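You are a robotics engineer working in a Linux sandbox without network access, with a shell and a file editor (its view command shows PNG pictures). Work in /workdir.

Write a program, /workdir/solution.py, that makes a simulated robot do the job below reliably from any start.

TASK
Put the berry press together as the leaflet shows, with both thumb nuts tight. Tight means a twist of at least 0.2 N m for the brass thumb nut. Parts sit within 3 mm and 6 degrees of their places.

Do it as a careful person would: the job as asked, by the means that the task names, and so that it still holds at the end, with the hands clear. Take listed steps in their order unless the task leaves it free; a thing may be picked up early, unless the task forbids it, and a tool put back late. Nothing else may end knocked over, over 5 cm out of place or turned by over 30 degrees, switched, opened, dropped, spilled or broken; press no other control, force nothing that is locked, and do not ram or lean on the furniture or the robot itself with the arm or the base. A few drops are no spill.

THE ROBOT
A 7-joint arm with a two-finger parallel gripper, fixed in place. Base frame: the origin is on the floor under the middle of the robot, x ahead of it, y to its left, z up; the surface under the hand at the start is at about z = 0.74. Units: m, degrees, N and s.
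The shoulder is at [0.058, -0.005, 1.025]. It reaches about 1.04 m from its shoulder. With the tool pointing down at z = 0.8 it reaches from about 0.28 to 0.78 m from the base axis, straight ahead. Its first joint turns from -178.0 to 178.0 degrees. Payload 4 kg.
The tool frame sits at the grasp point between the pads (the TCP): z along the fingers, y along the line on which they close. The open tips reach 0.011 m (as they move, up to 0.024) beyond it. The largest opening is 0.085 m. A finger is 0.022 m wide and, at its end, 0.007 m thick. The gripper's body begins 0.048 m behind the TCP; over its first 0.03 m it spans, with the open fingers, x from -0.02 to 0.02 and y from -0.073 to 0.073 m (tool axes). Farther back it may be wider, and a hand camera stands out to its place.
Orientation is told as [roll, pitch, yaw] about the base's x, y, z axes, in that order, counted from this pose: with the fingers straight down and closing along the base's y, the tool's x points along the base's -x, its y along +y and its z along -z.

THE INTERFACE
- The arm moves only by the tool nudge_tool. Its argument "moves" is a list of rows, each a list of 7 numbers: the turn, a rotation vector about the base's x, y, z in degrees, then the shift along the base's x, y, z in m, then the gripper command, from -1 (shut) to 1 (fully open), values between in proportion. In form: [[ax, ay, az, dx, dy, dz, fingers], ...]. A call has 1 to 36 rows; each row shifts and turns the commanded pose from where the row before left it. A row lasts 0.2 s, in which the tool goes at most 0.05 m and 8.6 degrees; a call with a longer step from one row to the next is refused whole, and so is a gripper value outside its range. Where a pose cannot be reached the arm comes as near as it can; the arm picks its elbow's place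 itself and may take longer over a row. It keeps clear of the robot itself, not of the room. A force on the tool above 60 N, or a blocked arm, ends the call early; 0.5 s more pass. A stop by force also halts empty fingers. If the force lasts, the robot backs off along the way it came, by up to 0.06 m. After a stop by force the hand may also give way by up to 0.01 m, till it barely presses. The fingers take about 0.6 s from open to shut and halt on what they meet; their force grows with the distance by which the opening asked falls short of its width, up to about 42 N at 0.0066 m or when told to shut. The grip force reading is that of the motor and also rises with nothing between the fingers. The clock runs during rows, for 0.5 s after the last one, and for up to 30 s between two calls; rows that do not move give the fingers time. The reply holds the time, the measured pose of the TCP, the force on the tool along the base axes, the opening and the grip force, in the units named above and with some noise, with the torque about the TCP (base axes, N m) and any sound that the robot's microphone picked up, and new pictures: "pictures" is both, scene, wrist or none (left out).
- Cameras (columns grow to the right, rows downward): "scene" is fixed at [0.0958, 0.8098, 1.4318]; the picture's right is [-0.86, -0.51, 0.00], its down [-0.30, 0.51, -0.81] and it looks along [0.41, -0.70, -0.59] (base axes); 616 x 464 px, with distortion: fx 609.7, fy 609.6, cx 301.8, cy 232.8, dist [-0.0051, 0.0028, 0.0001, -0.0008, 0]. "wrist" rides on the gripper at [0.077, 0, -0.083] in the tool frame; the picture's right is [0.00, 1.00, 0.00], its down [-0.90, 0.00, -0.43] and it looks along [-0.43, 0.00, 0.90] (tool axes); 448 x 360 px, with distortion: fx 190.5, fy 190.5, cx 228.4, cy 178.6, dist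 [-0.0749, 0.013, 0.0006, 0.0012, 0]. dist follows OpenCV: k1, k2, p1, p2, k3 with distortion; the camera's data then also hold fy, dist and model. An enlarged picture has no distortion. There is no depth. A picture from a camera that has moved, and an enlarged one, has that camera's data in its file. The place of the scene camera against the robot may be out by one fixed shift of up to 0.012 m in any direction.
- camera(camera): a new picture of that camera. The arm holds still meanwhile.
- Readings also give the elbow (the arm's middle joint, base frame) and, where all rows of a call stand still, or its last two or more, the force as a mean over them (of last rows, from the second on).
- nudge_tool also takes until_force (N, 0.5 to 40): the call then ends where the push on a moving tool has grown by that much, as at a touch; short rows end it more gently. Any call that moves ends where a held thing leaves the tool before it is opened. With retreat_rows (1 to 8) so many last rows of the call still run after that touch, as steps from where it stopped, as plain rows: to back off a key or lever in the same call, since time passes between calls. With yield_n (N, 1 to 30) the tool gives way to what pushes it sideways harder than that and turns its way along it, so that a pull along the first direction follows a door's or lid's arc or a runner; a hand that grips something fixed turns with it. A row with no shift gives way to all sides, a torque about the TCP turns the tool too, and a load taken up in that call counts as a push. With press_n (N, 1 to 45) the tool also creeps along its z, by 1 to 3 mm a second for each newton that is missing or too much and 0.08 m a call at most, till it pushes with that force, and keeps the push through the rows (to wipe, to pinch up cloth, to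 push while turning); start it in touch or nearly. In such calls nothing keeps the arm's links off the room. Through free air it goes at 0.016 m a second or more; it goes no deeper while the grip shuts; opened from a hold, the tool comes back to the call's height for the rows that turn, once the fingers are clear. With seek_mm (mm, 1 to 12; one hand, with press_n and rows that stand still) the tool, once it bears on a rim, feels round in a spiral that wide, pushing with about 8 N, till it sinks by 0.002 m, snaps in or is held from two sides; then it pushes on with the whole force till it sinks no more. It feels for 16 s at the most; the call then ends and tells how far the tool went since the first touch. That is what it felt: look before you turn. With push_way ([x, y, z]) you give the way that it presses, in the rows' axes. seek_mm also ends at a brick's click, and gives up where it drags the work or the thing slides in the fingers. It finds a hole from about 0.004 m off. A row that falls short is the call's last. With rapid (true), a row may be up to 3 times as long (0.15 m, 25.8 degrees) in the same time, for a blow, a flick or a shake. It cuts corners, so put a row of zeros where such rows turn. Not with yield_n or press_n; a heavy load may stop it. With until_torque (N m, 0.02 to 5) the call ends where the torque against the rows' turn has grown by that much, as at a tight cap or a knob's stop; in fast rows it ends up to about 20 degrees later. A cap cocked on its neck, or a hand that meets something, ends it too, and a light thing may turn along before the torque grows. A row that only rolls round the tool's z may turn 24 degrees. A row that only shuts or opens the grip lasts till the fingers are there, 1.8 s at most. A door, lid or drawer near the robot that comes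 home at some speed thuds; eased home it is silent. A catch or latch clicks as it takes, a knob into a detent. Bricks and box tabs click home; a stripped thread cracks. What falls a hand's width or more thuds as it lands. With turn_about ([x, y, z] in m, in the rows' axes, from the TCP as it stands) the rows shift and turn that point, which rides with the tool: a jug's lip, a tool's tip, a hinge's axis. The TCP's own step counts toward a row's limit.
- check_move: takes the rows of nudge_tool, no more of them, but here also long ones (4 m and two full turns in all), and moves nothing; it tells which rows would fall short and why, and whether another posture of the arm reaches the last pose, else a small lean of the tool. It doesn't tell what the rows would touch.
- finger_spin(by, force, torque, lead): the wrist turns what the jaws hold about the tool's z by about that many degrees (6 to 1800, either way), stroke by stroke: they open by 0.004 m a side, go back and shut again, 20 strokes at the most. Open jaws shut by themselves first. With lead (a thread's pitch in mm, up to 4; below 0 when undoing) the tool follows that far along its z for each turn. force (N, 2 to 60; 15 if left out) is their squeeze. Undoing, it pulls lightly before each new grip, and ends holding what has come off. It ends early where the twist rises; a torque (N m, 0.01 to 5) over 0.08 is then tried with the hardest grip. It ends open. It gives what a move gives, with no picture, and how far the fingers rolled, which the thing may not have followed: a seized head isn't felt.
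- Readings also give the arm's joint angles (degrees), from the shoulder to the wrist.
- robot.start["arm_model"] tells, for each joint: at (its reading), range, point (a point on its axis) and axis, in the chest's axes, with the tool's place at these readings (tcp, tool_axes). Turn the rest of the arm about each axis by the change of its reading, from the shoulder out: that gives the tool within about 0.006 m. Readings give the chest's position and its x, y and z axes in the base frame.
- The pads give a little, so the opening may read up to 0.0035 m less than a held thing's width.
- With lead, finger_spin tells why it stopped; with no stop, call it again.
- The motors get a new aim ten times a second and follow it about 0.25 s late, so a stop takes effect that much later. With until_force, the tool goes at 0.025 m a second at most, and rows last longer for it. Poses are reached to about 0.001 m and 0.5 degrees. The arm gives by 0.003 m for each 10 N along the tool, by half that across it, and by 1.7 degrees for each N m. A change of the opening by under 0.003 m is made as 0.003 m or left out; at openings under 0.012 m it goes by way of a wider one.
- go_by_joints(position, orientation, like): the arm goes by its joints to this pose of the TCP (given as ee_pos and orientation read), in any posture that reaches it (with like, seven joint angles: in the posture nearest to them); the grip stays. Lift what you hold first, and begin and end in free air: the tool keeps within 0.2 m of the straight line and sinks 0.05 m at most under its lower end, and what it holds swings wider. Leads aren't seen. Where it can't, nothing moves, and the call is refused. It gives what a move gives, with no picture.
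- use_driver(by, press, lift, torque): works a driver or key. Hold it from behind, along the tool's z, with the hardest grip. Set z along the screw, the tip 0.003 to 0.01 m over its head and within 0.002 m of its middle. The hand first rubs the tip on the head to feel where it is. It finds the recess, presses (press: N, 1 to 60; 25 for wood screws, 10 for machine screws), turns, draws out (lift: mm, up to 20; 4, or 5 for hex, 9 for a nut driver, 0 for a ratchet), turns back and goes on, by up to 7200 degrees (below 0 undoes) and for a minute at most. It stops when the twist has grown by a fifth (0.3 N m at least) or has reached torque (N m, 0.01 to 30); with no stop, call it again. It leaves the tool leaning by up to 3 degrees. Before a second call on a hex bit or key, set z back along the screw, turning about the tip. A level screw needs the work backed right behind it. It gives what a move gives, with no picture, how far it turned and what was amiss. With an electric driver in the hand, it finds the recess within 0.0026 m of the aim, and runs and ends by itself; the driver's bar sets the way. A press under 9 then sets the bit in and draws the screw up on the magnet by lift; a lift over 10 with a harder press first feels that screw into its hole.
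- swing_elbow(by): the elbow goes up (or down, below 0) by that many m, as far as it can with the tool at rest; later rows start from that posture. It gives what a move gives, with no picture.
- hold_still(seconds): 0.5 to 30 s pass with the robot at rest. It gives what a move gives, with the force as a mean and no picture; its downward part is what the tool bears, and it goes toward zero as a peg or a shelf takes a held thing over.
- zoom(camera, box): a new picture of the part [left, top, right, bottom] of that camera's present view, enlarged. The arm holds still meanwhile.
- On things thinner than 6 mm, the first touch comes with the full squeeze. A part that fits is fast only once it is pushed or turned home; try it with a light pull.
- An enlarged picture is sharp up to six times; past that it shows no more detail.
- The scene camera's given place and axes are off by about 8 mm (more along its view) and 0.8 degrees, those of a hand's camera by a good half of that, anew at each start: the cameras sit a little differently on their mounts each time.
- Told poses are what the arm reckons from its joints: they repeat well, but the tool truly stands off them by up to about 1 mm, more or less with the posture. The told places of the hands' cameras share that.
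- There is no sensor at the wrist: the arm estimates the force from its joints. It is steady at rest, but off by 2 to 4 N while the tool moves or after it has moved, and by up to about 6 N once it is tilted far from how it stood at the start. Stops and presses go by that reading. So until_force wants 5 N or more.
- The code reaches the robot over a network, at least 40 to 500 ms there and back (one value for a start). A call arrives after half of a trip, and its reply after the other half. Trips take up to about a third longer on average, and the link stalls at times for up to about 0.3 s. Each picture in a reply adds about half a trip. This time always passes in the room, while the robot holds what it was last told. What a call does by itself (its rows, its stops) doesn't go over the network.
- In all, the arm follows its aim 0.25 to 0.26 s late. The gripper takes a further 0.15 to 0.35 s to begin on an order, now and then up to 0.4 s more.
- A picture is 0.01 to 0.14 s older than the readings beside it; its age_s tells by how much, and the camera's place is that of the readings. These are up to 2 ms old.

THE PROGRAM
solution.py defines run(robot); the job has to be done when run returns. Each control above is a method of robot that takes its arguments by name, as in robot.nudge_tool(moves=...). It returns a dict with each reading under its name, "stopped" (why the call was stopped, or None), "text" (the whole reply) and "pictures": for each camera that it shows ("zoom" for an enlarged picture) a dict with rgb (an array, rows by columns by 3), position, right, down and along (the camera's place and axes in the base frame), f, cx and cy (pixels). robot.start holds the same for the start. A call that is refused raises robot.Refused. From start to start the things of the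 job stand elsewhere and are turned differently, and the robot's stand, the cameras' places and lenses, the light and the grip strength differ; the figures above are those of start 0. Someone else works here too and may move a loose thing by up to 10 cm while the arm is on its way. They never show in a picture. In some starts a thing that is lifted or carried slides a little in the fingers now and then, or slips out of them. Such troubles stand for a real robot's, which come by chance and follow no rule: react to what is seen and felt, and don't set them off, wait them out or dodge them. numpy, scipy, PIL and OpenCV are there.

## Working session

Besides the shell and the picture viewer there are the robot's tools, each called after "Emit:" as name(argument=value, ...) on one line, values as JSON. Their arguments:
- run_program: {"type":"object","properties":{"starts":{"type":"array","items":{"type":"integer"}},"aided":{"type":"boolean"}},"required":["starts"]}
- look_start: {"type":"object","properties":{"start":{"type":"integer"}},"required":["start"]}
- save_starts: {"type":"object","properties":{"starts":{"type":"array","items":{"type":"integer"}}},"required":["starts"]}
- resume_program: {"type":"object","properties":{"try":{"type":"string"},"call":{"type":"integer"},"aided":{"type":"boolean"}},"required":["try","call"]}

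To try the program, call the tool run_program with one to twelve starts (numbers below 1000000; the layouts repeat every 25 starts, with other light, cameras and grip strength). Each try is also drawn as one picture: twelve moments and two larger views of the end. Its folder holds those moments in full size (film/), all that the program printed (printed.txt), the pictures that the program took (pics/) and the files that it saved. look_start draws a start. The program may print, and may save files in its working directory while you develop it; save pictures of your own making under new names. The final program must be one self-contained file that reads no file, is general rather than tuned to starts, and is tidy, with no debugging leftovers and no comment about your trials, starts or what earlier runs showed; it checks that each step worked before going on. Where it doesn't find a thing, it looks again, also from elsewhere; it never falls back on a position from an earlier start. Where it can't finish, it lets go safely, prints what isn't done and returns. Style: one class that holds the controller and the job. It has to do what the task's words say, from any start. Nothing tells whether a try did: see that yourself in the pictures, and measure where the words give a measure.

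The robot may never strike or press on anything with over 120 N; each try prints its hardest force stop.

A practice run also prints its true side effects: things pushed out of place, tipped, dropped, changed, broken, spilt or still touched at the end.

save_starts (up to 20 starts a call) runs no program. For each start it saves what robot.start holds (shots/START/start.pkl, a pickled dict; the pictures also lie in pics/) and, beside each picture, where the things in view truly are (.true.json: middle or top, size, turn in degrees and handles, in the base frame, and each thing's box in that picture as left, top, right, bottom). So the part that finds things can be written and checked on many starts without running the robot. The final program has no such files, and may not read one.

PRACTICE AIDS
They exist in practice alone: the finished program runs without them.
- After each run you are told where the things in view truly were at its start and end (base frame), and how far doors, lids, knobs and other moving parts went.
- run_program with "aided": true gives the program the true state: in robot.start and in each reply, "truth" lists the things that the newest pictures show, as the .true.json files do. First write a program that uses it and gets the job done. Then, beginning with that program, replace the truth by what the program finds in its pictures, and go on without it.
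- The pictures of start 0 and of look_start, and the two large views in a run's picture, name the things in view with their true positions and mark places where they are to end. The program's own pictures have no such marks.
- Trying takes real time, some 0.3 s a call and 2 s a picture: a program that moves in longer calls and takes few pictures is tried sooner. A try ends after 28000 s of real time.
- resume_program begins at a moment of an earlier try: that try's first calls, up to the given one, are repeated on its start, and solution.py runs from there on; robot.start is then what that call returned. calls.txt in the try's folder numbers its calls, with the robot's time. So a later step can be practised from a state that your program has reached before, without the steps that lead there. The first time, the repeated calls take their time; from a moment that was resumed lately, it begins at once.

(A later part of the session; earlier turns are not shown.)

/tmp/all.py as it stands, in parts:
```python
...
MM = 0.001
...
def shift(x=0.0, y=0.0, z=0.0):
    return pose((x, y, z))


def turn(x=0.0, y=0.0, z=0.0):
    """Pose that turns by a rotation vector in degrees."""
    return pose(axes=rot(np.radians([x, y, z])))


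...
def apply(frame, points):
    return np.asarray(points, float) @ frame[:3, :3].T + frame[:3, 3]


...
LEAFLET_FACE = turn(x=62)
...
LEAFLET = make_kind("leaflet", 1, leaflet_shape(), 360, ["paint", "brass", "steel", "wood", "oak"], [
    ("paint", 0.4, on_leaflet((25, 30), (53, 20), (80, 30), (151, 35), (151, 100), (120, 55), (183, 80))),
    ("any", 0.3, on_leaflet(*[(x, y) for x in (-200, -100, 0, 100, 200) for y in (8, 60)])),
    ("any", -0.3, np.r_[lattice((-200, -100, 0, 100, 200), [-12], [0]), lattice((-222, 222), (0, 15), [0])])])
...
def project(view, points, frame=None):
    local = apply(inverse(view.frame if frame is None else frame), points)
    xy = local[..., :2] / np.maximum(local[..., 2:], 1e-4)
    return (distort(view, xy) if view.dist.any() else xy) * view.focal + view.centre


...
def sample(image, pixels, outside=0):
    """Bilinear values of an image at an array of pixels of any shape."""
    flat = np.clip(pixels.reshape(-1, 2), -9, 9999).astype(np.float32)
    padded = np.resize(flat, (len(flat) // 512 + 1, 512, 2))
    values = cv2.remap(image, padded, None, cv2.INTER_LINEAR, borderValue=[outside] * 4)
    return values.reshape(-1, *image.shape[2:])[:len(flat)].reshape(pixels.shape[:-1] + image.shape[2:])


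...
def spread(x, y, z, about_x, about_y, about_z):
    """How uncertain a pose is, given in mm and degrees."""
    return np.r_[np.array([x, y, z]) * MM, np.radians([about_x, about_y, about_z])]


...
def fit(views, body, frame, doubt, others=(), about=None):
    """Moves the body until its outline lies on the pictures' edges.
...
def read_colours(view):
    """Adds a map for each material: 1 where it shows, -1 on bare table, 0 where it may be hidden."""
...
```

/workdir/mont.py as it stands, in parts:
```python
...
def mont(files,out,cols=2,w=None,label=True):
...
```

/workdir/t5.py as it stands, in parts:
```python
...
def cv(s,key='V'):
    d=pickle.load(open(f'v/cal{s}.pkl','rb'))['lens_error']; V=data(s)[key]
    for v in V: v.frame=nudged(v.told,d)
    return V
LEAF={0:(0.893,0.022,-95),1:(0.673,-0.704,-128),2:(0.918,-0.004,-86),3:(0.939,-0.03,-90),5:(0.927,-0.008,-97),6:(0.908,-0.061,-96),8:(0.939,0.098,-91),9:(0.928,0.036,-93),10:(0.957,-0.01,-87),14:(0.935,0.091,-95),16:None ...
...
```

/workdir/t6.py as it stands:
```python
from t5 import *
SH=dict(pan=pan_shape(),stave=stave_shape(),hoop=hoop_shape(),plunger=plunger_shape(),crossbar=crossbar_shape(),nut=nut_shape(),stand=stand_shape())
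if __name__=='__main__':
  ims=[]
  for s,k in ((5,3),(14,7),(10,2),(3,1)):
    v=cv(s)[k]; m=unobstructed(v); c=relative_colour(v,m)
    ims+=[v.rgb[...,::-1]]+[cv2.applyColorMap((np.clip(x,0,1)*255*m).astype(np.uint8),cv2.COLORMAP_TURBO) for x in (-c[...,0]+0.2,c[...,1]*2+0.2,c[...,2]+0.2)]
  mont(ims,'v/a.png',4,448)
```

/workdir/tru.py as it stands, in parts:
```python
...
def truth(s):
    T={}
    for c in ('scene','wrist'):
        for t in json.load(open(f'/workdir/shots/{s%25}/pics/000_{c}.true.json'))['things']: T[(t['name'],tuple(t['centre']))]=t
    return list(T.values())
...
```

```bash
cd /workdir && ls src
python t8.py 1 2 3 6 8 9 16 17 18 | grep -E "start|leaflet|stave|nut|hoop"
```

```text
a_geom.py
b_parts.py
b_probes.py
c_vision.py
d_search.py
e_arm.py
start 1
  leaflet 0.9s 0.2s 0.48/0.43/0.60/-1 | 0.40/0.30/0.54/-1 0.34/0.29/0.37/-1
  hoop 0.2s 0.1s 0.82/0.81/0.54/1 |
  stave 0.6s 0.8s 0.58/0.58/0.51/1 0.57/0.58/0.53/1 0.55/0.54/0.49/1 0.54/0.53/0.52/1 0.52/0.52/0.59/1 0.49/0.46/0.54/2 0.47/0.45/0.52/1 0.44/0.44/0.54/1 | 0.24/0.19/0.27/566L 0.23/0.20/0.23/561L
  nut 0.2s 0.2s 0.78/0.83/0.61/1 0.77/0.82/0.68/1 | 0.34/0.22/0.11/1018 0.33/-0.17/0.01/955L
start 2
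  leaflet 0.9s 0.3s 0.51/0.40/0.61/-1 | 0.32/0.31/0.21/-1 0.30/0.31/0.20/-1
  hoop 0.2s 0.2s 0.79/0.78/0.56/1 | 0.20/0.19/0.12/325
  stave 0.6s 0.7s 0.61/0.60/0.59/1 0.56/0.58/0.59/1 0.54/0.58/0.60/1 0.54/0.51/0.55/1 0.53/0.53/0.59/1 0.53/0.49/0.64/1L 0.50/0.41/0.59/1 0.46/0.45/0.55/1 | 0.28/0.28/0.25/736L 0.28/0.23/0.20/773L
  nut 0.2s 0.2s 0.69/0.74/0.64/1 0.35/-0.22/0.06/1000L | 0.34/-0.23/0.07/1003L 0.34/-0.23/0.07/1002L
start 3
  leaflet 0.9s 0.2s 0.40/0.35/0.67/-1 | 0.37/0.29/0.20/-1 0.37/0.33/0.41/-1
  hoop 0.1s 0.1s 0.60/0.60/0.59/1 |
  stave 0.6s 0.7s 0.59/0.58/0.61/1 0.57/0.57/0.62/1 0.56/0.54/0.62/2 0.54/0.56/0.58/1 0.51/0.48/0.57/2 0.50/0.50/0.61/1 0.49/0.38/0.64/2 0.48/0.45/0.61/2 | 0.30/0.28/0.26/568L 0.30/0.27/0.27/564L
  nut 0.3s 0.2s 0.68/0.74/0.63/1 0.64/0.66/0.61/1 | 0.35/-0.27/0.03/988L 0.35/-0.24/0.03/987L
start 6
  leaflet 0.8s 0.2s 0.42/0.32/0.13/-1 | 0.39/0.36/0.68/-1 0.38/0.35/0.47/-1
  hoop 0.1s 0.2s 0.78/0.79/0.57/3 | 0.21/0.16/0.11/120
  stave 0.6s 0.6s 0.60/0.58/0.62/2 0.57/0.55/0.59/3 0.56/0.55/0.63/2 0.55/0.56/0.65/2 0.52/0.49/0.64/2 0.51/0.50/0.62/2 0.47/0.42/0.60/2 0.46/0.46/0.60/3 |
  nut 0.3s 0.3s 0.64/0.67/0.62/3 0.61/0.65/0.61/3 | 0.35/-0.17/0.00/539L 0.35/-0.17/0.00/537L
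start 8
  leaflet 0.8s 0.2s 0.43/0.38/0.63/-1 | 0.35/0.28/0.35/-1 0.34/0.33/0.53/-1
  hoop 0.2s 0.4s 0.75/0.73/0.54/1 | 0.24/0.17/0.11/110 0.22/0.20/0.14/222
  stave 0.6s 0.8s 0.61/0.57/0.62/1 0.60/0.57/0.60/1 0.59/0.56/0.56/0 0.59/0.58/0.56/1 0.54/0.57/0.60/1 0.53/0.54/0.57/1 0.53/0.55/0.57/1 0.47/0.46/0.50/3L | 0.22/0.18/0.14/644
  nut 0.2s 0.2s 0.69/0.75/0.67/1 0.66/0.70/0.67/0 | 0.38/-0.02/0.35/722L 0.34/0.32/0.34/691
start 9
  leaflet 1.0s 0.2s 0.43/0.40/0.64/-1 | 0.31/0.26/0.45/-1 0.30/0.28/0.57/-1
  hoop 0.2s 0.3s 0.75/0.74/0.55/1 | 0.21/0.20/0.10/201 0.21/0.20/0.12/199
  stave 0.6s 0.8s 0.59/0.58/0.54/2 0.59/0.60/0.62/1 0.58/0.57/0.54/2 0.55/0.56/0.53/1 0.55/0.49/0.56/2 0.52/0.54/0.60/1 0.51/0.48/0.52/1 0.48/0.46/0.43/2L | 0.26/0.23/0.22/696L 0.26/0.16/0.22/704L
  nut 0.2s 0.3s 0.67/0.72/0.63/1 0.54/0.58/0.61/2 | 0.36/-0.23/0.05/902L 0.35/-0.22/0.05/902L
start 16
  leaflet 0.9s 0.2s 0.53/0.46/0.63/-1 | 0.40/0.36/0.43/-1 0.40/0.35/0.42/-1
  hoop 0.1s 0.2s 0.76/0.74/0.55/2 | 0.28/0.27/0.08/262
  stave 0.7s 0.7s 0.59/0.60/0.60/1 0.57/0.59/0.54/2 0.56/0.56/0.60/2 0.53/0.50/0.53/1 0.52/0.52/0.58/1 0.50/0.44/0.52/2 0.49/0.43/0.49/3L 0.48/0.48/0.58/2 | 0.37/0.18/0.30/788L 0.34/0.15/0.22/784L
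  nut 0.2s 0.2s 0.80/0.84/0.57/2 0.79/0.84/0.61/1 | 0.25/0.16/0.05/743L 0.24/0.07/0.11/353
start 17
  leaflet 1.0s 0.2s 0.48/0.45/0.61/-1 | 0.32/0.28/0.38/-1 0.31/0.30/0.36/-1
  hoop 0.1s 0.1s 0.81/0.81/0.57/1 |
  stave 0.7s 0.7s 0.61/0.59/0.58/1 0.60/0.59/0.59/1 0.60/0.60/0.57/1 0.57/0.54/0.57/1 0.56/0.53/0.59/1 0.53/0.56/0.57/1 0.52/0.52/0.55/1 0.41/0.41/0.49/1 | 0.27/0.17/0.46/651L 0.26/0.19/0.32/654L
  nut 0.2s 0.2s 0.79/0.82/0.66/0 0.65/0.58/0.65/1 | 0.36/-0.22/0.01/703L 0.36/-0.22/0.01/703L
start 18
  leaflet 0.9s 0.3s 0.50/0.44/0.61/-1 | 0.37/0.23/0.19/-1 0.33/0.27/0.44/-1
  hoop 0.1s 0.1s 0.78/0.79/0.55/2 |
  stave 0.6s 0.7s 0.56/0.55/0.61/1 0.56/0.52/0.56/1 0.53/0.52/0.57/1 0.51/0.47/0.58/1 0.51/0.50/0.62/1 0.50/0.49/0.57/1 0.50/0.47/0.60/1 0.47/0.40/0.56/1 | 0.32/0.09/0.26/271L 0.31/0.02/0.17/256L
  nut 0.2s 0.2s 0.77/0.81/0.64/2 0.54/0.61/0.62/2 | 0.35/-0.18/0.02/871L 0.35/-0.18/0.00/874L
```

```bash
cd /workdir && cat > t9.py <<'EOF'
from t6 import *
print([ (t['name'],t['centre']) for t in truth(2) if 'nut' in t['name']])
V=[read_colours(v) for v in cv(2)]
x,y,a=LEAF[2]; f=fit(V,LEAFLET.body,shift(x,y,0.74)@turn(z=a)@shift(y=-0.0965),spread(4,4,.5,.1,.1,1)).frame
g=np.stack(np.meshgrid(np.arange(-224,224.),np.arange(340,-20,-1.)),-1)*MM
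P=apply(f@LEAFLET_FACE,np.concatenate([g,g[...,:1]*0],-1))
m=sum(sample(v.maps['paint'],project(v,P)) for v in V)/(0.5+sum(sample(v.maps['seen'],project(v,P)) for v in V))
m2=sum(sample(v.maps['any'],project(v,P)) for v in V)/(0.5+sum(sample(v.maps['seen'],project(v,P)) for v in V))
col=lambda m: cv2.applyColorMap(((m+1)*127).astype(np.uint8),cv2.COLORMAP_TURBO)
pk=np.argwhere((m==ndimage.maximum_filter(m,25))&(m>0.6)); print([(int(c-224),int(340-r),round(float(m[r,c]),2)) for r,c in pk])
mont([V[1].rgb[...,::-1],col(V[1].maps['brass']),V[8].rgb[...,::-1],col(V[8].maps['brass']),sample(V[7].rgb,project(V[7],P))[...,::-1],col(m),col(m2)],'v/a.png',4,448)
EOF
python t9.py
```

```text
[('brass thumb nut', [0.413, -0.419, 0.747]), ('brass thumb nut', [0.685, -0.516, 0.747])]
[(-129, 187, 0.67), (-128, 187, 0.67), (-127, 187, 0.67), (-129, 186, 0.67), (-128, 186, 0.67), (-127, 186, 0.67), (-128, 185, 0.67), (-127, 185, 0.67), (-127, 184, 0.67), (-126, 184, 0.67), (-127, 183, 0.67), (-126, 183, 0.67), (-126, 182, 0.67), (-126, 180, 0.67), (-124, 178, 0.67), (-126, 177, 0.67), (-125, 177, 0.67), (-124, 177, 0.67), (-123, 177, 0.67), (-126, 176, 0.67), (-125, 176, 0.67), (-124, 176, 0.67), (-123, 176, 0.67), (-125, 175, 0.67), (-124, 175, 0.67), (-125, 174, 0.67), (-124, 174, 0.67), (-125, 173, 0.67), (-124, 173, 0.67), (-123, 173, 0.67), (-125, 172, 0.67), (-124, 172, 0.67), (-123, 172, 0.67), (-126, 171, 0.67), (-125, 171, 0.67), (-124, 171, 0.67), (-123, 171, 0.67), (-128, 170, 0.67), (-127, 170, 0.67), (-126, 170, 0.67), (-125, 170, 0.67), (-124, 170, 0.67), (-123, 170, 0.67), (-129, 169, 0.67), (-128, 169, 0.67), (-127, 169, 0.67), (-126, 169, 0.67), (-125, 169, 0.67), (-124, 169, 0.67), (-123, 169, 0.67), (-130, 168, 0.67), (-129, 168, 0.67), (-128, 168, 0.67), (-127, 168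, 0.67), (-126, 168, 0.67), (-125, 168, 0.67), (-124, 168, 0.67), (-123, 168, 0.67), (-137, 167, 0.67), (-136, 167, 0.67), (-135, 167, 0.67), (-134, 167, 0.67), (-133, 167, 0.67), (-132, 167, 0.67), (-131, 167, 0.67), (-130, 167, 0.67), (-129, 167, 0.67), (-128, 167, 0.67), (-127, 167, 0.67), (-126, 167, 0.67), (-125, 167, 0.67), (-124, 167, 0.67), (-139, 166, 0.67), (-138, 166, 0.67), (-137, 166, 0.67), (-136, 166, 0.67), (-135, 166, 0.67), (-134, 166, 0.67), (-133, 166, 0.67), (-132, 166, 0.67), (-131, 166, 0.67), (-130, 166, 0.67), (-129, 166, 0.67), (-128, 166, 0.67), (-127, 166, 0.67), (-126, 166, 0.67), (-125, 166, 0.67), (-124, 166, 0.67), (-157, 165, 0.67), (-156, 165, 0.67), (-155, 165, 0.67), (-140, 165, 0.67), (-139, 165, 0.67), (-138, 165, 0.67), (-137, 165, 0.67), (-136, 165, 0.67), (-135, 165, 0.67), (-134, 165, 0.67), (-133, 165, 0.67), (-132, 165, 0.67), (-131, 165, 0.67), (-130, 165, 0.67), (-129, 165, 0.67), (-128, 165, 0.67), (-127, 165, 0.67), (-126, 165, 0.67), (-125, 165, 0.67), (-124, 165, 0.67), (-168, 164, 0.67), (-167, 164, 0.67), (-166, 164, 0.67), (-165, 164, 0.67), (-160, 164, 0.67), (-158, 164, 0.67), (-157, 164, 0.67), (-156, 164, 0.67), (-147, 164, 0.67), (-144, 164, 0.67), (-143, 164, 0.67), (-142, 164, 0.67), (-141, 164, 0.67), (-140, 164, 0.67), (-139, 164, 0.67), (-138, 164, 0.67), (-137, 164, 0.67), (-136, 164, 0.67), (-135, 164, 0.67), (-134, 164, 0.67), (-133, 164, 0.67), (-132, 164, 0.67), (-131, 164, 0.67), (-130, 164, 0.67), (-129, 164, 0.67), (-128, 164, 0.67), (-127, 164, 0.67), (-126, 164, 0.67), (-125, 164, 0.67), (-165, 163, 0.67), (-164, 163, 0.67), (-163, 163, 0.67), (-162, 163, 0.67), (-161, 163, 0.67), (-160, 163, 0.67), (-159, 163, 0.67), (-158, 163, 0.67), (-157, 163, 0.67), (-156, 163, 0.67), (-155, 163, 0.67), (-154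, 163, 0.67), (-153, 163, 0.67), (-152, 163, 0.67), (-151, 163, 0.67), (-150, 163, 0.67), (-149, 163, 0.67), (-148, 163, 0.67), (-147, 163, 0.67), (-146, 163, 0.67), (-145, 163, 0.67), (-144, 163, 0.67), (-143, 163, 0.67), (-142, 163, 0.67), (-141, 163, 0.67), (-140, 163, 0.67), (-139, 163, 0.67), (-138, 163, 0.67), (-137, 163, 0.67), (-136, 163, 0.67), (-135, 163, 0.67), (-134, 163, 0.67), (-133, 163, 0.67), (-132, 163, 0.67), (-131, 163, 0.67), (-130, 163, 0.67), (-129, 163, 0.67), (-128, 163, 0.67), (-127, 163, 0.67), (-126, 163, 0.67), (-125, 163, 0.67), (-161, 162, 0.67), (-160, 162, 0.67), (-159, 162, 0.67), (-158, 162, 0.67), (-157, 162, 0.67), (-156, 162, 0.67), (-155, 162, 0.67), (-154, 162, 0.67), (-153, 162, 0.67), (-152, 162, 0.67), (-151, 162, 0.67), (-150, 162, 0.67), (-149, 162, 0.67), (-148, 162, 0.67), (-147, 162, 0.67), (-146, 162, 0.67), (-145, 162, 0.67), (-144, 162, 0.67), (-143, 162, 0.67), (-142, 162, 0.67), (-141, 162, 0.67), (-140, 162, 0.67), (-139, 162, 0.67), (-138, 162, 0.67), (-137, 162, 0.67), (-136, 162, 0.67), (-135, 162, 0.67), (-134, 162, 0.67), (-133, 162, 0.67), (-132, 162, 0.67), (-131, 162, 0.67), (-130, 162, 0.67), (-129, 162, 0.67), (-128, 162, 0.67), (-127, 162, 0.67), (-126, 162, 0.67), (-158, 161, 0.67), (-157, 161, 0.67), (-156, 161, 0.67), (-155, 161, 0.67), (-154, 161, 0.67), (-153, 161, 0.67), (-152, 161, 0.67), (-151, 161, 0.67), (-150, 161, 0.67), (-149, 161, 0.67), (-148, 161, 0.67), (-147, 161, 0.67), (-146, 161, 0.67), (-145, 161, 0.67), (-144, 161, 0.67), (-143, 161, 0.67), (-142, 161, 0.67), (-141, 161, 0.67), (-140, 161, 0.67), (-139, 161, 0.67), (-138, 161, 0.67), (-137, 161, 0.67), (-136, 161, 0.67), (-135, 161, 0.67), (-134, 161, 0.67), (-133, 161, 0.67), (-132, 161, 0.67), (-131, 161, 0.67), (-130, 161, 0.67), (-129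, 161, 0.67), (-128, 161, 0.67), (-127, 161, 0.67), (-126, 161, 0.67), (-125, 161, 0.67), (-155, 160, 0.67), (-154, 160, 0.67), (-153, 160, 0.67), (-152, 160, 0.67), (-151, 160, 0.67), (-150, 160, 0.67), (-149, 160, 0.67), (-148, 160, 0.67), (-147, 160, 0.67), (-146, 160, 0.67), (-145, 160, 0.67), (-144, 160, 0.67), (-143, 160, 0.67), (-142, 160, 0.67), (-141, 160, 0.67), (-140, 160, 0.67), (-139, 160, 0.67), (-138, 160, 0.67), (-137, 160, 0.67), (-136, 160, 0.67), (-135, 160, 0.67), (-134, 160, 0.67), (-133, 160, 0.67), (-132, 160, 0.67), (-131, 160, 0.67), (-130, 160, 0.67), (-129, 160, 0.67), (-128, 160, 0.67), (-127, 160, 0.67), (-126, 160, 0.67), (-125, 160, 0.67), (-124, 160, 0.67), (-123, 160, 0.67), (-114, 160, 0.67), (-113, 160, 0.67), (-156, 159, 0.67), (-155, 159, 0.67), (-154, 159, 0.67), (-153, 159, 0.67), (-152, 159, 0.67), (-151, 159, 0.67), (-150, 159, 0.67), (-149, 159, 0.67), (-148, 159, 0.67), (-147, 159, 0.67), (-146, 159, 0.67), (-145, 159, 0.67), (-144, 159, 0.67), (-143, 159, 0.67), (-142, 159, 0.67), (-141, 159, 0.67), (-140, 159, 0.67), (-139, 159, 0.67), (-138, 159, 0.67), (-137, 159, 0.67), (-136, 159, 0.67), (-135, 159, 0.67), (-134, 159, 0.67), (-133, 159, 0.67), (-132, 159, 0.67), (-131, 159, 0.67), (-130, 159, 0.67), (-129, 159, 0.67), (-128, 159, 0.67), (-127, 159, 0.67), (-126, 159, 0.67), (-125, 159, 0.67), (-124, 159, 0.67), (-123, 159, 0.67), (-116, 159, 0.67), (-115, 159, 0.67), (-114, 159, 0.67), (-154, 158, 0.67), (-153, 158, 0.67), (-152, 158, 0.67), (-151, 158, 0.67), (-150, 158, 0.67), (-149, 158, 0.67), (-148, 158, 0.67), (-147, 158, 0.67), (-146, 158, 0.67), (-145, 158, 0.67), (-144, 158, 0.67), (-143, 158, 0.67), (-142, 158, 0.67), (-141, 158, 0.67), (-140, 158, 0.67), (-139, 158, 0.67), (-138, 158, 0.67), (-137, 158, 0.67), (-136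, 158, 0.67), (-135, 158, 0.67), (-134, 158, 0.67), (-133, 158, 0.67), (-132, 158, 0.67), (-131, 158, 0.67), (-130, 158, 0.67), (-129, 158, 0.67), (-128, 158, 0.67), (-127, 158, 0.67), (-126, 158, 0.67), (-125, 158, 0.67), (-124, 158, 0.67), (-123, 158, 0.67), (-122, 158, 0.67), (-121, 158, 0.67), (-120, 158, 0.67), (-119, 158, 0.67), (-118, 158, 0.67), (-117, 158, 0.67), (-116, 158, 0.67), (-115, 158, 0.67), (-114, 158, 0.67), (-154, 157, 0.67), (-153, 157, 0.67), (-152, 157, 0.67), (-151, 157, 0.67), (-150, 157, 0.67), (-149, 157, 0.67), (-148, 157, 0.67), (-147, 157, 0.67), (-146, 157, 0.67), (-145, 157, 0.67), (-144, 157, 0.67), (-143, 157, 0.67), (-142, 157, 0.67), (-141, 157, 0.67), (-140, 157, 0.67), (-139, 157, 0.67), (-138, 157, 0.67), (-137, 157, 0.67), (-136, 157, 0.67), (-135, 157, 0.67), (-134, 157, 0.67), (-133, 157, 0.67), (-132, 157, 0.67), (-131, 157, 0.67), (-130, 157, 0.67), (-129, 157, 0.67), (-128, 157, 0.67), (-127, 157, 0.67), (-126, 157, 0.67), (-125, 157, 0.67), (-124, 157, 0.67), (-123, 157, 0.67), (-120, 157, 0.67), (-119, 157, 0.67), (-118, 157, 0.67), (-117, 157, 0.67), (-116, 157, 0.67), (-115, 157, 0.67), (-114, 157, 0.67), (-155, 156, 0.67), (-154, 156, 0.67), (-153, 156, 0.67), (-152, 156, 0.67), (-151, 156, 0.67), (-150, 156, 0.67), (-149, 156, 0.67), (-148, 156, 0.67), (-147, 156, 0.67), (-146, 156, 0.67), (-145, 156, 0.67), (-144, 156, 0.67), (-143, 156, 0.67), (-142, 156, 0.67), (-141, 156, 0.67), (-140, 156, 0.67), (-139, 156, 0.67), (-138, 156, 0.67), (-137, 156, 0.67), (-136, 156, 0.67), (-135, 156, 0.67), (-134, 156, 0.67), (-133, 156, 0.67), (-132, 156, 0.67), (-131, 156, 0.67), (-130, 156, 0.67), (-129, 156, 0.67), (-128, 156, 0.67), (-127, 156, 0.67), (-125, 156, 0.67), (-120, 156, 0.67), (-119, 156, 0.67), (-118, 156, 0.67), (-117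, 156, 0.67), (-116, 156, 0.67), (-115, 156, 0.67), (-114, 156, 0.67), (-172, 155, 0.67), (-171, 155, 0.67), (-163, 155, 0.67), (-162, 155, 0.67), (-160, 155, 0.67), (-159, 155, 0.67), (-158, 155, 0.67), (-157, 155, 0.67), (-156, 155, 0.67), (-155, 155, 0.67), (-154, 155, 0.67), (-153, 155, 0.67), (-152, 155, 0.67), (-151, 155, 0.67), (-150, 155, 0.67), (-149, 155, 0.67), (-148, 155, 0.67), (-147, 155, 0.67), (-146, 155, 0.67), (-145, 155, 0.67), (-144, 155, 0.67), (-143, 155, 0.67), (-142, 155, 0.67), (-141, 155, 0.67), (-140, 155, 0.67), (-139, 155, 0.67), (-138, 155, 0.67), (-137, 155, 0.67), (-136, 155, 0.67), (-135, 155, 0.67), (-134, 155, 0.67), (-133, 155, 0.67), (-132, 155, 0.67), (-131, 155, 0.67), (-130, 155, 0.67), (-129, 155, 0.67), (-128, 155, 0.67), (-118, 155, 0.67), (-117, 155, 0.67), (-116, 155, 0.67), (-115, 155, 0.67), (-162, 154, 0.67), (-161, 154, 0.67), (-160, 154, 0.67), (-159, 154, 0.67), (-158, 154, 0.67), (-157, 154, 0.67), (-156, 154, 0.67), (-155, 154, 0.67), (-154, 154, 0.67), (-153, 154, 0.67), (-152, 154, 0.67), (-151, 154, 0.67), (-150, 154, 0.67), (-149, 154, 0.67), (-148, 154, 0.67), (-147, 154, 0.67), (-146, 154, 0.67), (-145, 154, 0.67), (-144, 154, 0.67), (-143, 154, 0.67), (-142, 154, 0.67), (-141, 154, 0.67), (-140, 154, 0.67), (-139, 154, 0.67), (-138, 154, 0.67), (-137, 154, 0.67), (-136, 154, 0.67), (-135, 154, 0.67), (-134, 154, 0.67), (-133, 154, 0.67), (-132, 154, 0.67), (-131, 154, 0.67), (-159, 153, 0.67), (-158, 153, 0.67), (-157, 153, 0.67), (-156, 153, 0.67), (-155, 153, 0.67), (-154, 153, 0.67), (-153, 153, 0.67), (-152, 153, 0.67), (-151, 153, 0.67), (-150, 153, 0.67), (-149, 153, 0.67), (-148, 153, 0.67), (-147, 153, 0.67), (-146, 153, 0.67), (-145, 153, 0.67), (-144, 153, 0.67), (-143, 153, 0.67), (-142, 153, 0.67), (-141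, 153, 0.67), (-140, 153, 0.67), (-139, 153, 0.67), (-138, 153, 0.67), (-137, 153, 0.67), (-136, 153, 0.67), (-135, 153, 0.67), (-156, 152, 0.67), (-155, 152, 0.67), (-154, 152, 0.67), (-153, 152, 0.67), (-152, 152, 0.67), (-151, 152, 0.67), (-150, 152, 0.67), (-149, 152, 0.67), (-148, 152, 0.67), (-147, 152, 0.67), (-146, 152, 0.67), (-145, 152, 0.67), (-144, 152, 0.67), (-143, 152, 0.67), (-142, 152, 0.67), (-141, 152, 0.67), (-138, 152, 0.67), (-153, 151, 0.67), (-149, 151, 0.67), (-148, 151, 0.67), (-144, 151, 0.67), (19, 117, 0.8), (20, 117, 0.8), (18, 116, 0.8), (19, 116, 0.8), (20, 116, 0.8), (17, 115, 0.8), (18, 115, 0.8), (19, 115, 0.8), (20, 115, 0.8), (17, 114, 0.8), (18, 114, 0.8), (19, 114, 0.8), (20, 114, 0.8), (19, 113, 0.8), (20, 113, 0.8), (39, 109, 0.86), (40, 109, 0.86), (41, 109, 0.86), (42, 109, 0.86), (43, 109, 0.86), (37, 108, 0.86), (38, 108, 0.86), (39, 108, 0.86), (40, 108, 0.86), (41, 108, 0.86), (42, 108, 0.86), (43, 108, 0.86), (44, 108, 0.86), (35, 107, 0.86), (36, 107, 0.86), (37, 107, 0.86), (38, 107, 0.86), (39, 107, 0.86), (40, 107, 0.86), (41, 107, 0.86), (42, 107, 0.86), (43, 107, 0.86), (44, 107, 0.86), (45, 107, 0.86), (38, 106, 0.86), (39, 106, 0.86), (40, 106, 0.86), (41, 106, 0.86), (42, 106, 0.86), (43, 106, 0.86), (44, 106, 0.86), (45, 106, 0.86), (46, 106, 0.86), (54, 106, 0.86), (42, 105, 0.86), (43, 105, 0.86), (45, 105, 0.86), (48, 105, 0.86), (49, 105, 0.86), (50, 105, 0.86), (51, 105, 0.86), (52, 105, 0.86), (53, 105, 0.86), (54, 105, 0.86), (55, 105, 0.86), (49, 104, 0.86), (50, 104, 0.86), (51, 104, 0.86), (52, 104, 0.86), (53, 104, 0.86), (54, 104, 0.86), (55, 104, 0.86), (58, 104, 0.86), (50, 103, 0.86), (51, 103, 0.86), (52, 103, 0.86), (53, 103, 0.86), (54, 103, 0.86), (55, 103, 0.86), (56, 103, 0.86), (57, 103, 0.86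), (58, 103, 0.86), (59, 103, 0.86), (52, 102, 0.86), (53, 102, 0.86), (54, 102, 0.86), (55, 102, 0.86), (56, 102, 0.86), (57, 102, 0.86), (58, 102, 0.86), (59, 102, 0.86), (60, 102, 0.86), (61, 102, 0.86), (62, 102, 0.86), (160, 102, 0.86), (53, 101, 0.86), (54, 101, 0.86), (55, 101, 0.86), (56, 101, 0.86), (57, 101, 0.86), (58, 101, 0.86), (59, 101, 0.86), (60, 101, 0.86), (61, 101, 0.86), (62, 101, 0.86), (63, 101, 0.86), (64, 101, 0.86), (65, 101, 0.86), (161, 101, 0.86), (55, 100, 0.86), (56, 100, 0.86), (57, 100, 0.86), (58, 100, 0.86), (59, 100, 0.86), (60, 100, 0.86), (61, 100, 0.86), (62, 100, 0.86), (63, 100, 0.86), (64, 100, 0.86), (65, 100, 0.86), (66, 100, 0.86), (67, 100, 0.86), (68, 100, 0.86), (69, 100, 0.86), (56, 99, 0.86), (57, 99, 0.86), (58, 99, 0.86), (59, 99, 0.86), (60, 99, 0.86), (61, 99, 0.86), (62, 99, 0.86), (63, 99, 0.86), (64, 99, 0.86), (65, 99, 0.86), (66, 99, 0.86), (67, 99, 0.86), (68, 99, 0.86), (69, 99, 0.86), (70, 99, 0.86), (71, 99, 0.86), (72, 99, 0.86), (59, 98, 0.86), (60, 98, 0.86), (61, 98, 0.86), (62, 98, 0.86), (63, 98, 0.86), (64, 98, 0.86), (65, 98, 0.86), (66, 98, 0.86), (67, 98, 0.86), (68, 98, 0.86), (69, 98, 0.86), (70, 98, 0.86), (71, 98, 0.86), (72, 98, 0.86), (73, 98, 0.86), (61, 97, 0.86), (62, 97, 0.86), (63, 97, 0.86), (64, 97, 0.86), (65, 97, 0.86), (66, 97, 0.86), (67, 97, 0.86), (68, 97, 0.86), (69, 97, 0.86), (70, 97, 0.86), (71, 97, 0.86), (72, 97, 0.86), (73, 97, 0.86), (74, 97, 0.86), (75, 97, 0.86), (63, 96, 0.86), (64, 96, 0.86), (65, 96, 0.86), (66, 96, 0.86), (67, 96, 0.86), (68, 96, 0.86), (69, 96, 0.86), (70, 96, 0.86), (71, 96, 0.86), (72, 96, 0.86), (73, 96, 0.86), (74, 96, 0.86), (75, 96, 0.86), (76, 96, 0.86), (77, 96, 0.86), (67, 95, 0.86), (68, 95, 0.86), (69, 95, 0.86), (70, 95, 0.86), (71, 95,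 0.86), (72, 95, 0.86), (73, 95, 0.86), (74, 95, 0.86), (75, 95, 0.86), (76, 95, 0.86), (77, 95, 0.86), (78, 95, 0.86), (69, 94, 0.86), (70, 94, 0.86), (71, 94, 0.86), (72, 94, 0.86), (73, 94, 0.86), (74, 94, 0.86), (75, 94, 0.86), (76, 94, 0.86), (77, 94, 0.86), (78, 94, 0.86), (130, 94, 0.84), (-164, 93, 0.89), (72, 93, 0.86), (73, 93, 0.86), (74, 93, 0.86), (75, 93, 0.86), (76, 93, 0.86), (77, 93, 0.86), (78, 93, 0.86), (-165, 92, 0.89), (-164, 92, 0.89), (-163, 92, 0.89), (-162, 92, 0.89), (77, 92, 0.86), (-161, 91, 0.89), (-160, 91, 0.89), (-159, 91, 0.89), (175, 90, 0.86), (-154, 89, 0.89), (-149, 89, 0.89), (-154, 88, 0.89), (-153, 88, 0.89), (-152, 88, 0.89), (-150, 88, 0.89), (-149, 88, 0.89), (-154, 87, 0.89), (-153, 87, 0.89), (-152, 87, 0.89), (-151, 87, 0.89), (-150, 87, 0.89), (-152, 86, 0.89), (-151, 86, 0.89), (-150, 86, 0.89), (-149, 86, 0.89), (-148, 86, 0.89), (-147, 86, 0.89), (-150, 85, 0.89), (-149, 85, 0.89), (-148, 85, 0.89), (-147, 85, 0.89), (-146, 85, 0.89), (-145, 85, 0.89), (-142, 84, 0.89), (177, 77, 0.89), (178, 77, 0.89), (174, 76, 0.89), (176, 76, 0.89), (177, 76, 0.89), (178, 76, 0.89), (179, 76, 0.89), (180, 76, 0.89), (172, 75, 0.89), (173, 75, 0.89), (174, 75, 0.89), (175, 75, 0.89), (176, 75, 0.89), (177, 75, 0.89), (178, 75, 0.89), (179, 75, 0.89), (180, 75, 0.89), (181, 75, 0.89), (172, 74, 0.89), (173, 74, 0.89), (174, 74, 0.89), (175, 74, 0.89), (176, 74, 0.89), (177, 74, 0.89), (178, 74, 0.89), (179, 74, 0.89), (171, 73, 0.89), (172, 73, 0.89), (173, 73, 0.89), (174, 73, 0.89), (175, 73, 0.89), (176, 73, 0.89), (177, 73, 0.89), (178, 73, 0.89), (179, 73, 0.89), (-24, 72, 0.62), (172, 72, 0.89), (173, 72, 0.89), (174, 72, 0.89), (175, 72, 0.89), (176, 72, 0.89), (177, 72, 0.89), (178, 72, 0.89), (179, 72, 0.89), (180, 72, 0.89),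 (181, 72, 0.89), (173, 71, 0.89), (174, 71, 0.89), (175, 71, 0.89), (176, 71, 0.89), (177, 71, 0.89), (178, 71, 0.89), (179, 71, 0.89), (180, 71, 0.89), (121, 70, 0.91), (174, 70, 0.89), (175, 70, 0.89), (176, 70, 0.89), (177, 70, 0.89), (178, 70, 0.89), (179, 70, 0.89), (180, 70, 0.89), (181, 70, 0.89), (121, 69, 0.91), (122, 69, 0.91), (123, 69, 0.91), (124, 69, 0.91), (173, 69, 0.89), (174, 69, 0.89), (175, 69, 0.89), (176, 69, 0.89), (177, 69, 0.89), (178, 69, 0.89), (179, 69, 0.89), (180, 69, 0.89), (181, 69, 0.89), (122, 68, 0.91), (123, 68, 0.91), (124, 68, 0.91), (125, 68, 0.91), (126, 68, 0.91), (174, 68, 0.89), (175, 68, 0.89), (176, 68, 0.89), (177, 68, 0.89), (178, 68, 0.89), (123, 67, 0.91), (125, 67, 0.91), (129, 51, 0.88), (171, 49, 0.74), (17, 44, 0.92), (72, 38, 0.92), (73, 38, 0.92), (69, 37, 0.92), (70, 37, 0.92), (71, 37, 0.92), (72, 37, 0.92), (73, 37, 0.92), (74, 37, 0.92), (75, 37, 0.92), (76, 37, 0.92), (77, 37, 0.92), (78, 37, 0.92), (66, 36, 0.92), (67, 36, 0.92), (68, 36, 0.92), (69, 36, 0.92), (70, 36, 0.92), (71, 36, 0.92), (72, 36, 0.92), (73, 36, 0.92), (74, 36, 0.92), (75, 36, 0.92), (76, 36, 0.92), (77, 36, 0.92), (66, 35, 0.92), (67, 35, 0.92), (68, 35, 0.92), (69, 35, 0.92), (70, 35, 0.92), (71, 35, 0.92), (72, 35, 0.92), (73, 35, 0.92), (74, 35, 0.92), (75, 35, 0.92), (76, 35, 0.92), (77, 35, 0.92), (66, 34, 0.92), (67, 34, 0.92), (68, 34, 0.92), (69, 34, 0.92), (70, 34, 0.92), (71, 34, 0.92), (72, 34, 0.92), (73, 34, 0.92), (74, 34, 0.92), (75, 34, 0.92), (76, 34, 0.92), (66, 33, 0.92), (67, 33, 0.92), (68, 33, 0.92), (69, 33, 0.92), (70, 33, 0.92), (71, 33, 0.92), (72, 33, 0.92), (73, 33, 0.92), (74, 33, 0.92), (75, 33, 0.92), (76, 33, 0.92), (66, 32, 0.92), (67, 32, 0.92), (68, 32, 0.92), (69, 32, 0.92), (70, 32, 0.92), (71, 32, 0.92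), (72, 32, 0.92), (73, 32, 0.92), (74, 32, 0.92), (75, 32, 0.92), (76, 32, 0.92), (77, 32, 0.92), (66, 31, 0.92), (67, 31, 0.92), (68, 31, 0.92), (69, 31, 0.92), (70, 31, 0.92), (71, 31, 0.92), (72, 31, 0.92), (73, 31, 0.92), (74, 31, 0.92), (75, 31, 0.92), (76, 31, 0.92), (77, 31, 0.92), (66, 30, 0.92), (67, 30, 0.92), (68, 30, 0.92), (69, 30, 0.92), (70, 30, 0.92), (71, 30, 0.92), (72, 30, 0.92), (73, 30, 0.92), (74, 30, 0.92), (75, 30, 0.92), (78, 30, 0.92), (66, 29, 0.92), (67, 29, 0.92), (68, 29, 0.92), (69, 29, 0.92), (70, 29, 0.92), (71, 29, 0.92), (72, 29, 0.92), (66, 28, 0.92), (67, 28, 0.92), (68, 28, 0.92), (69, 28, 0.92), (66, 27, 0.92), (50, 25, 0.93)]
```

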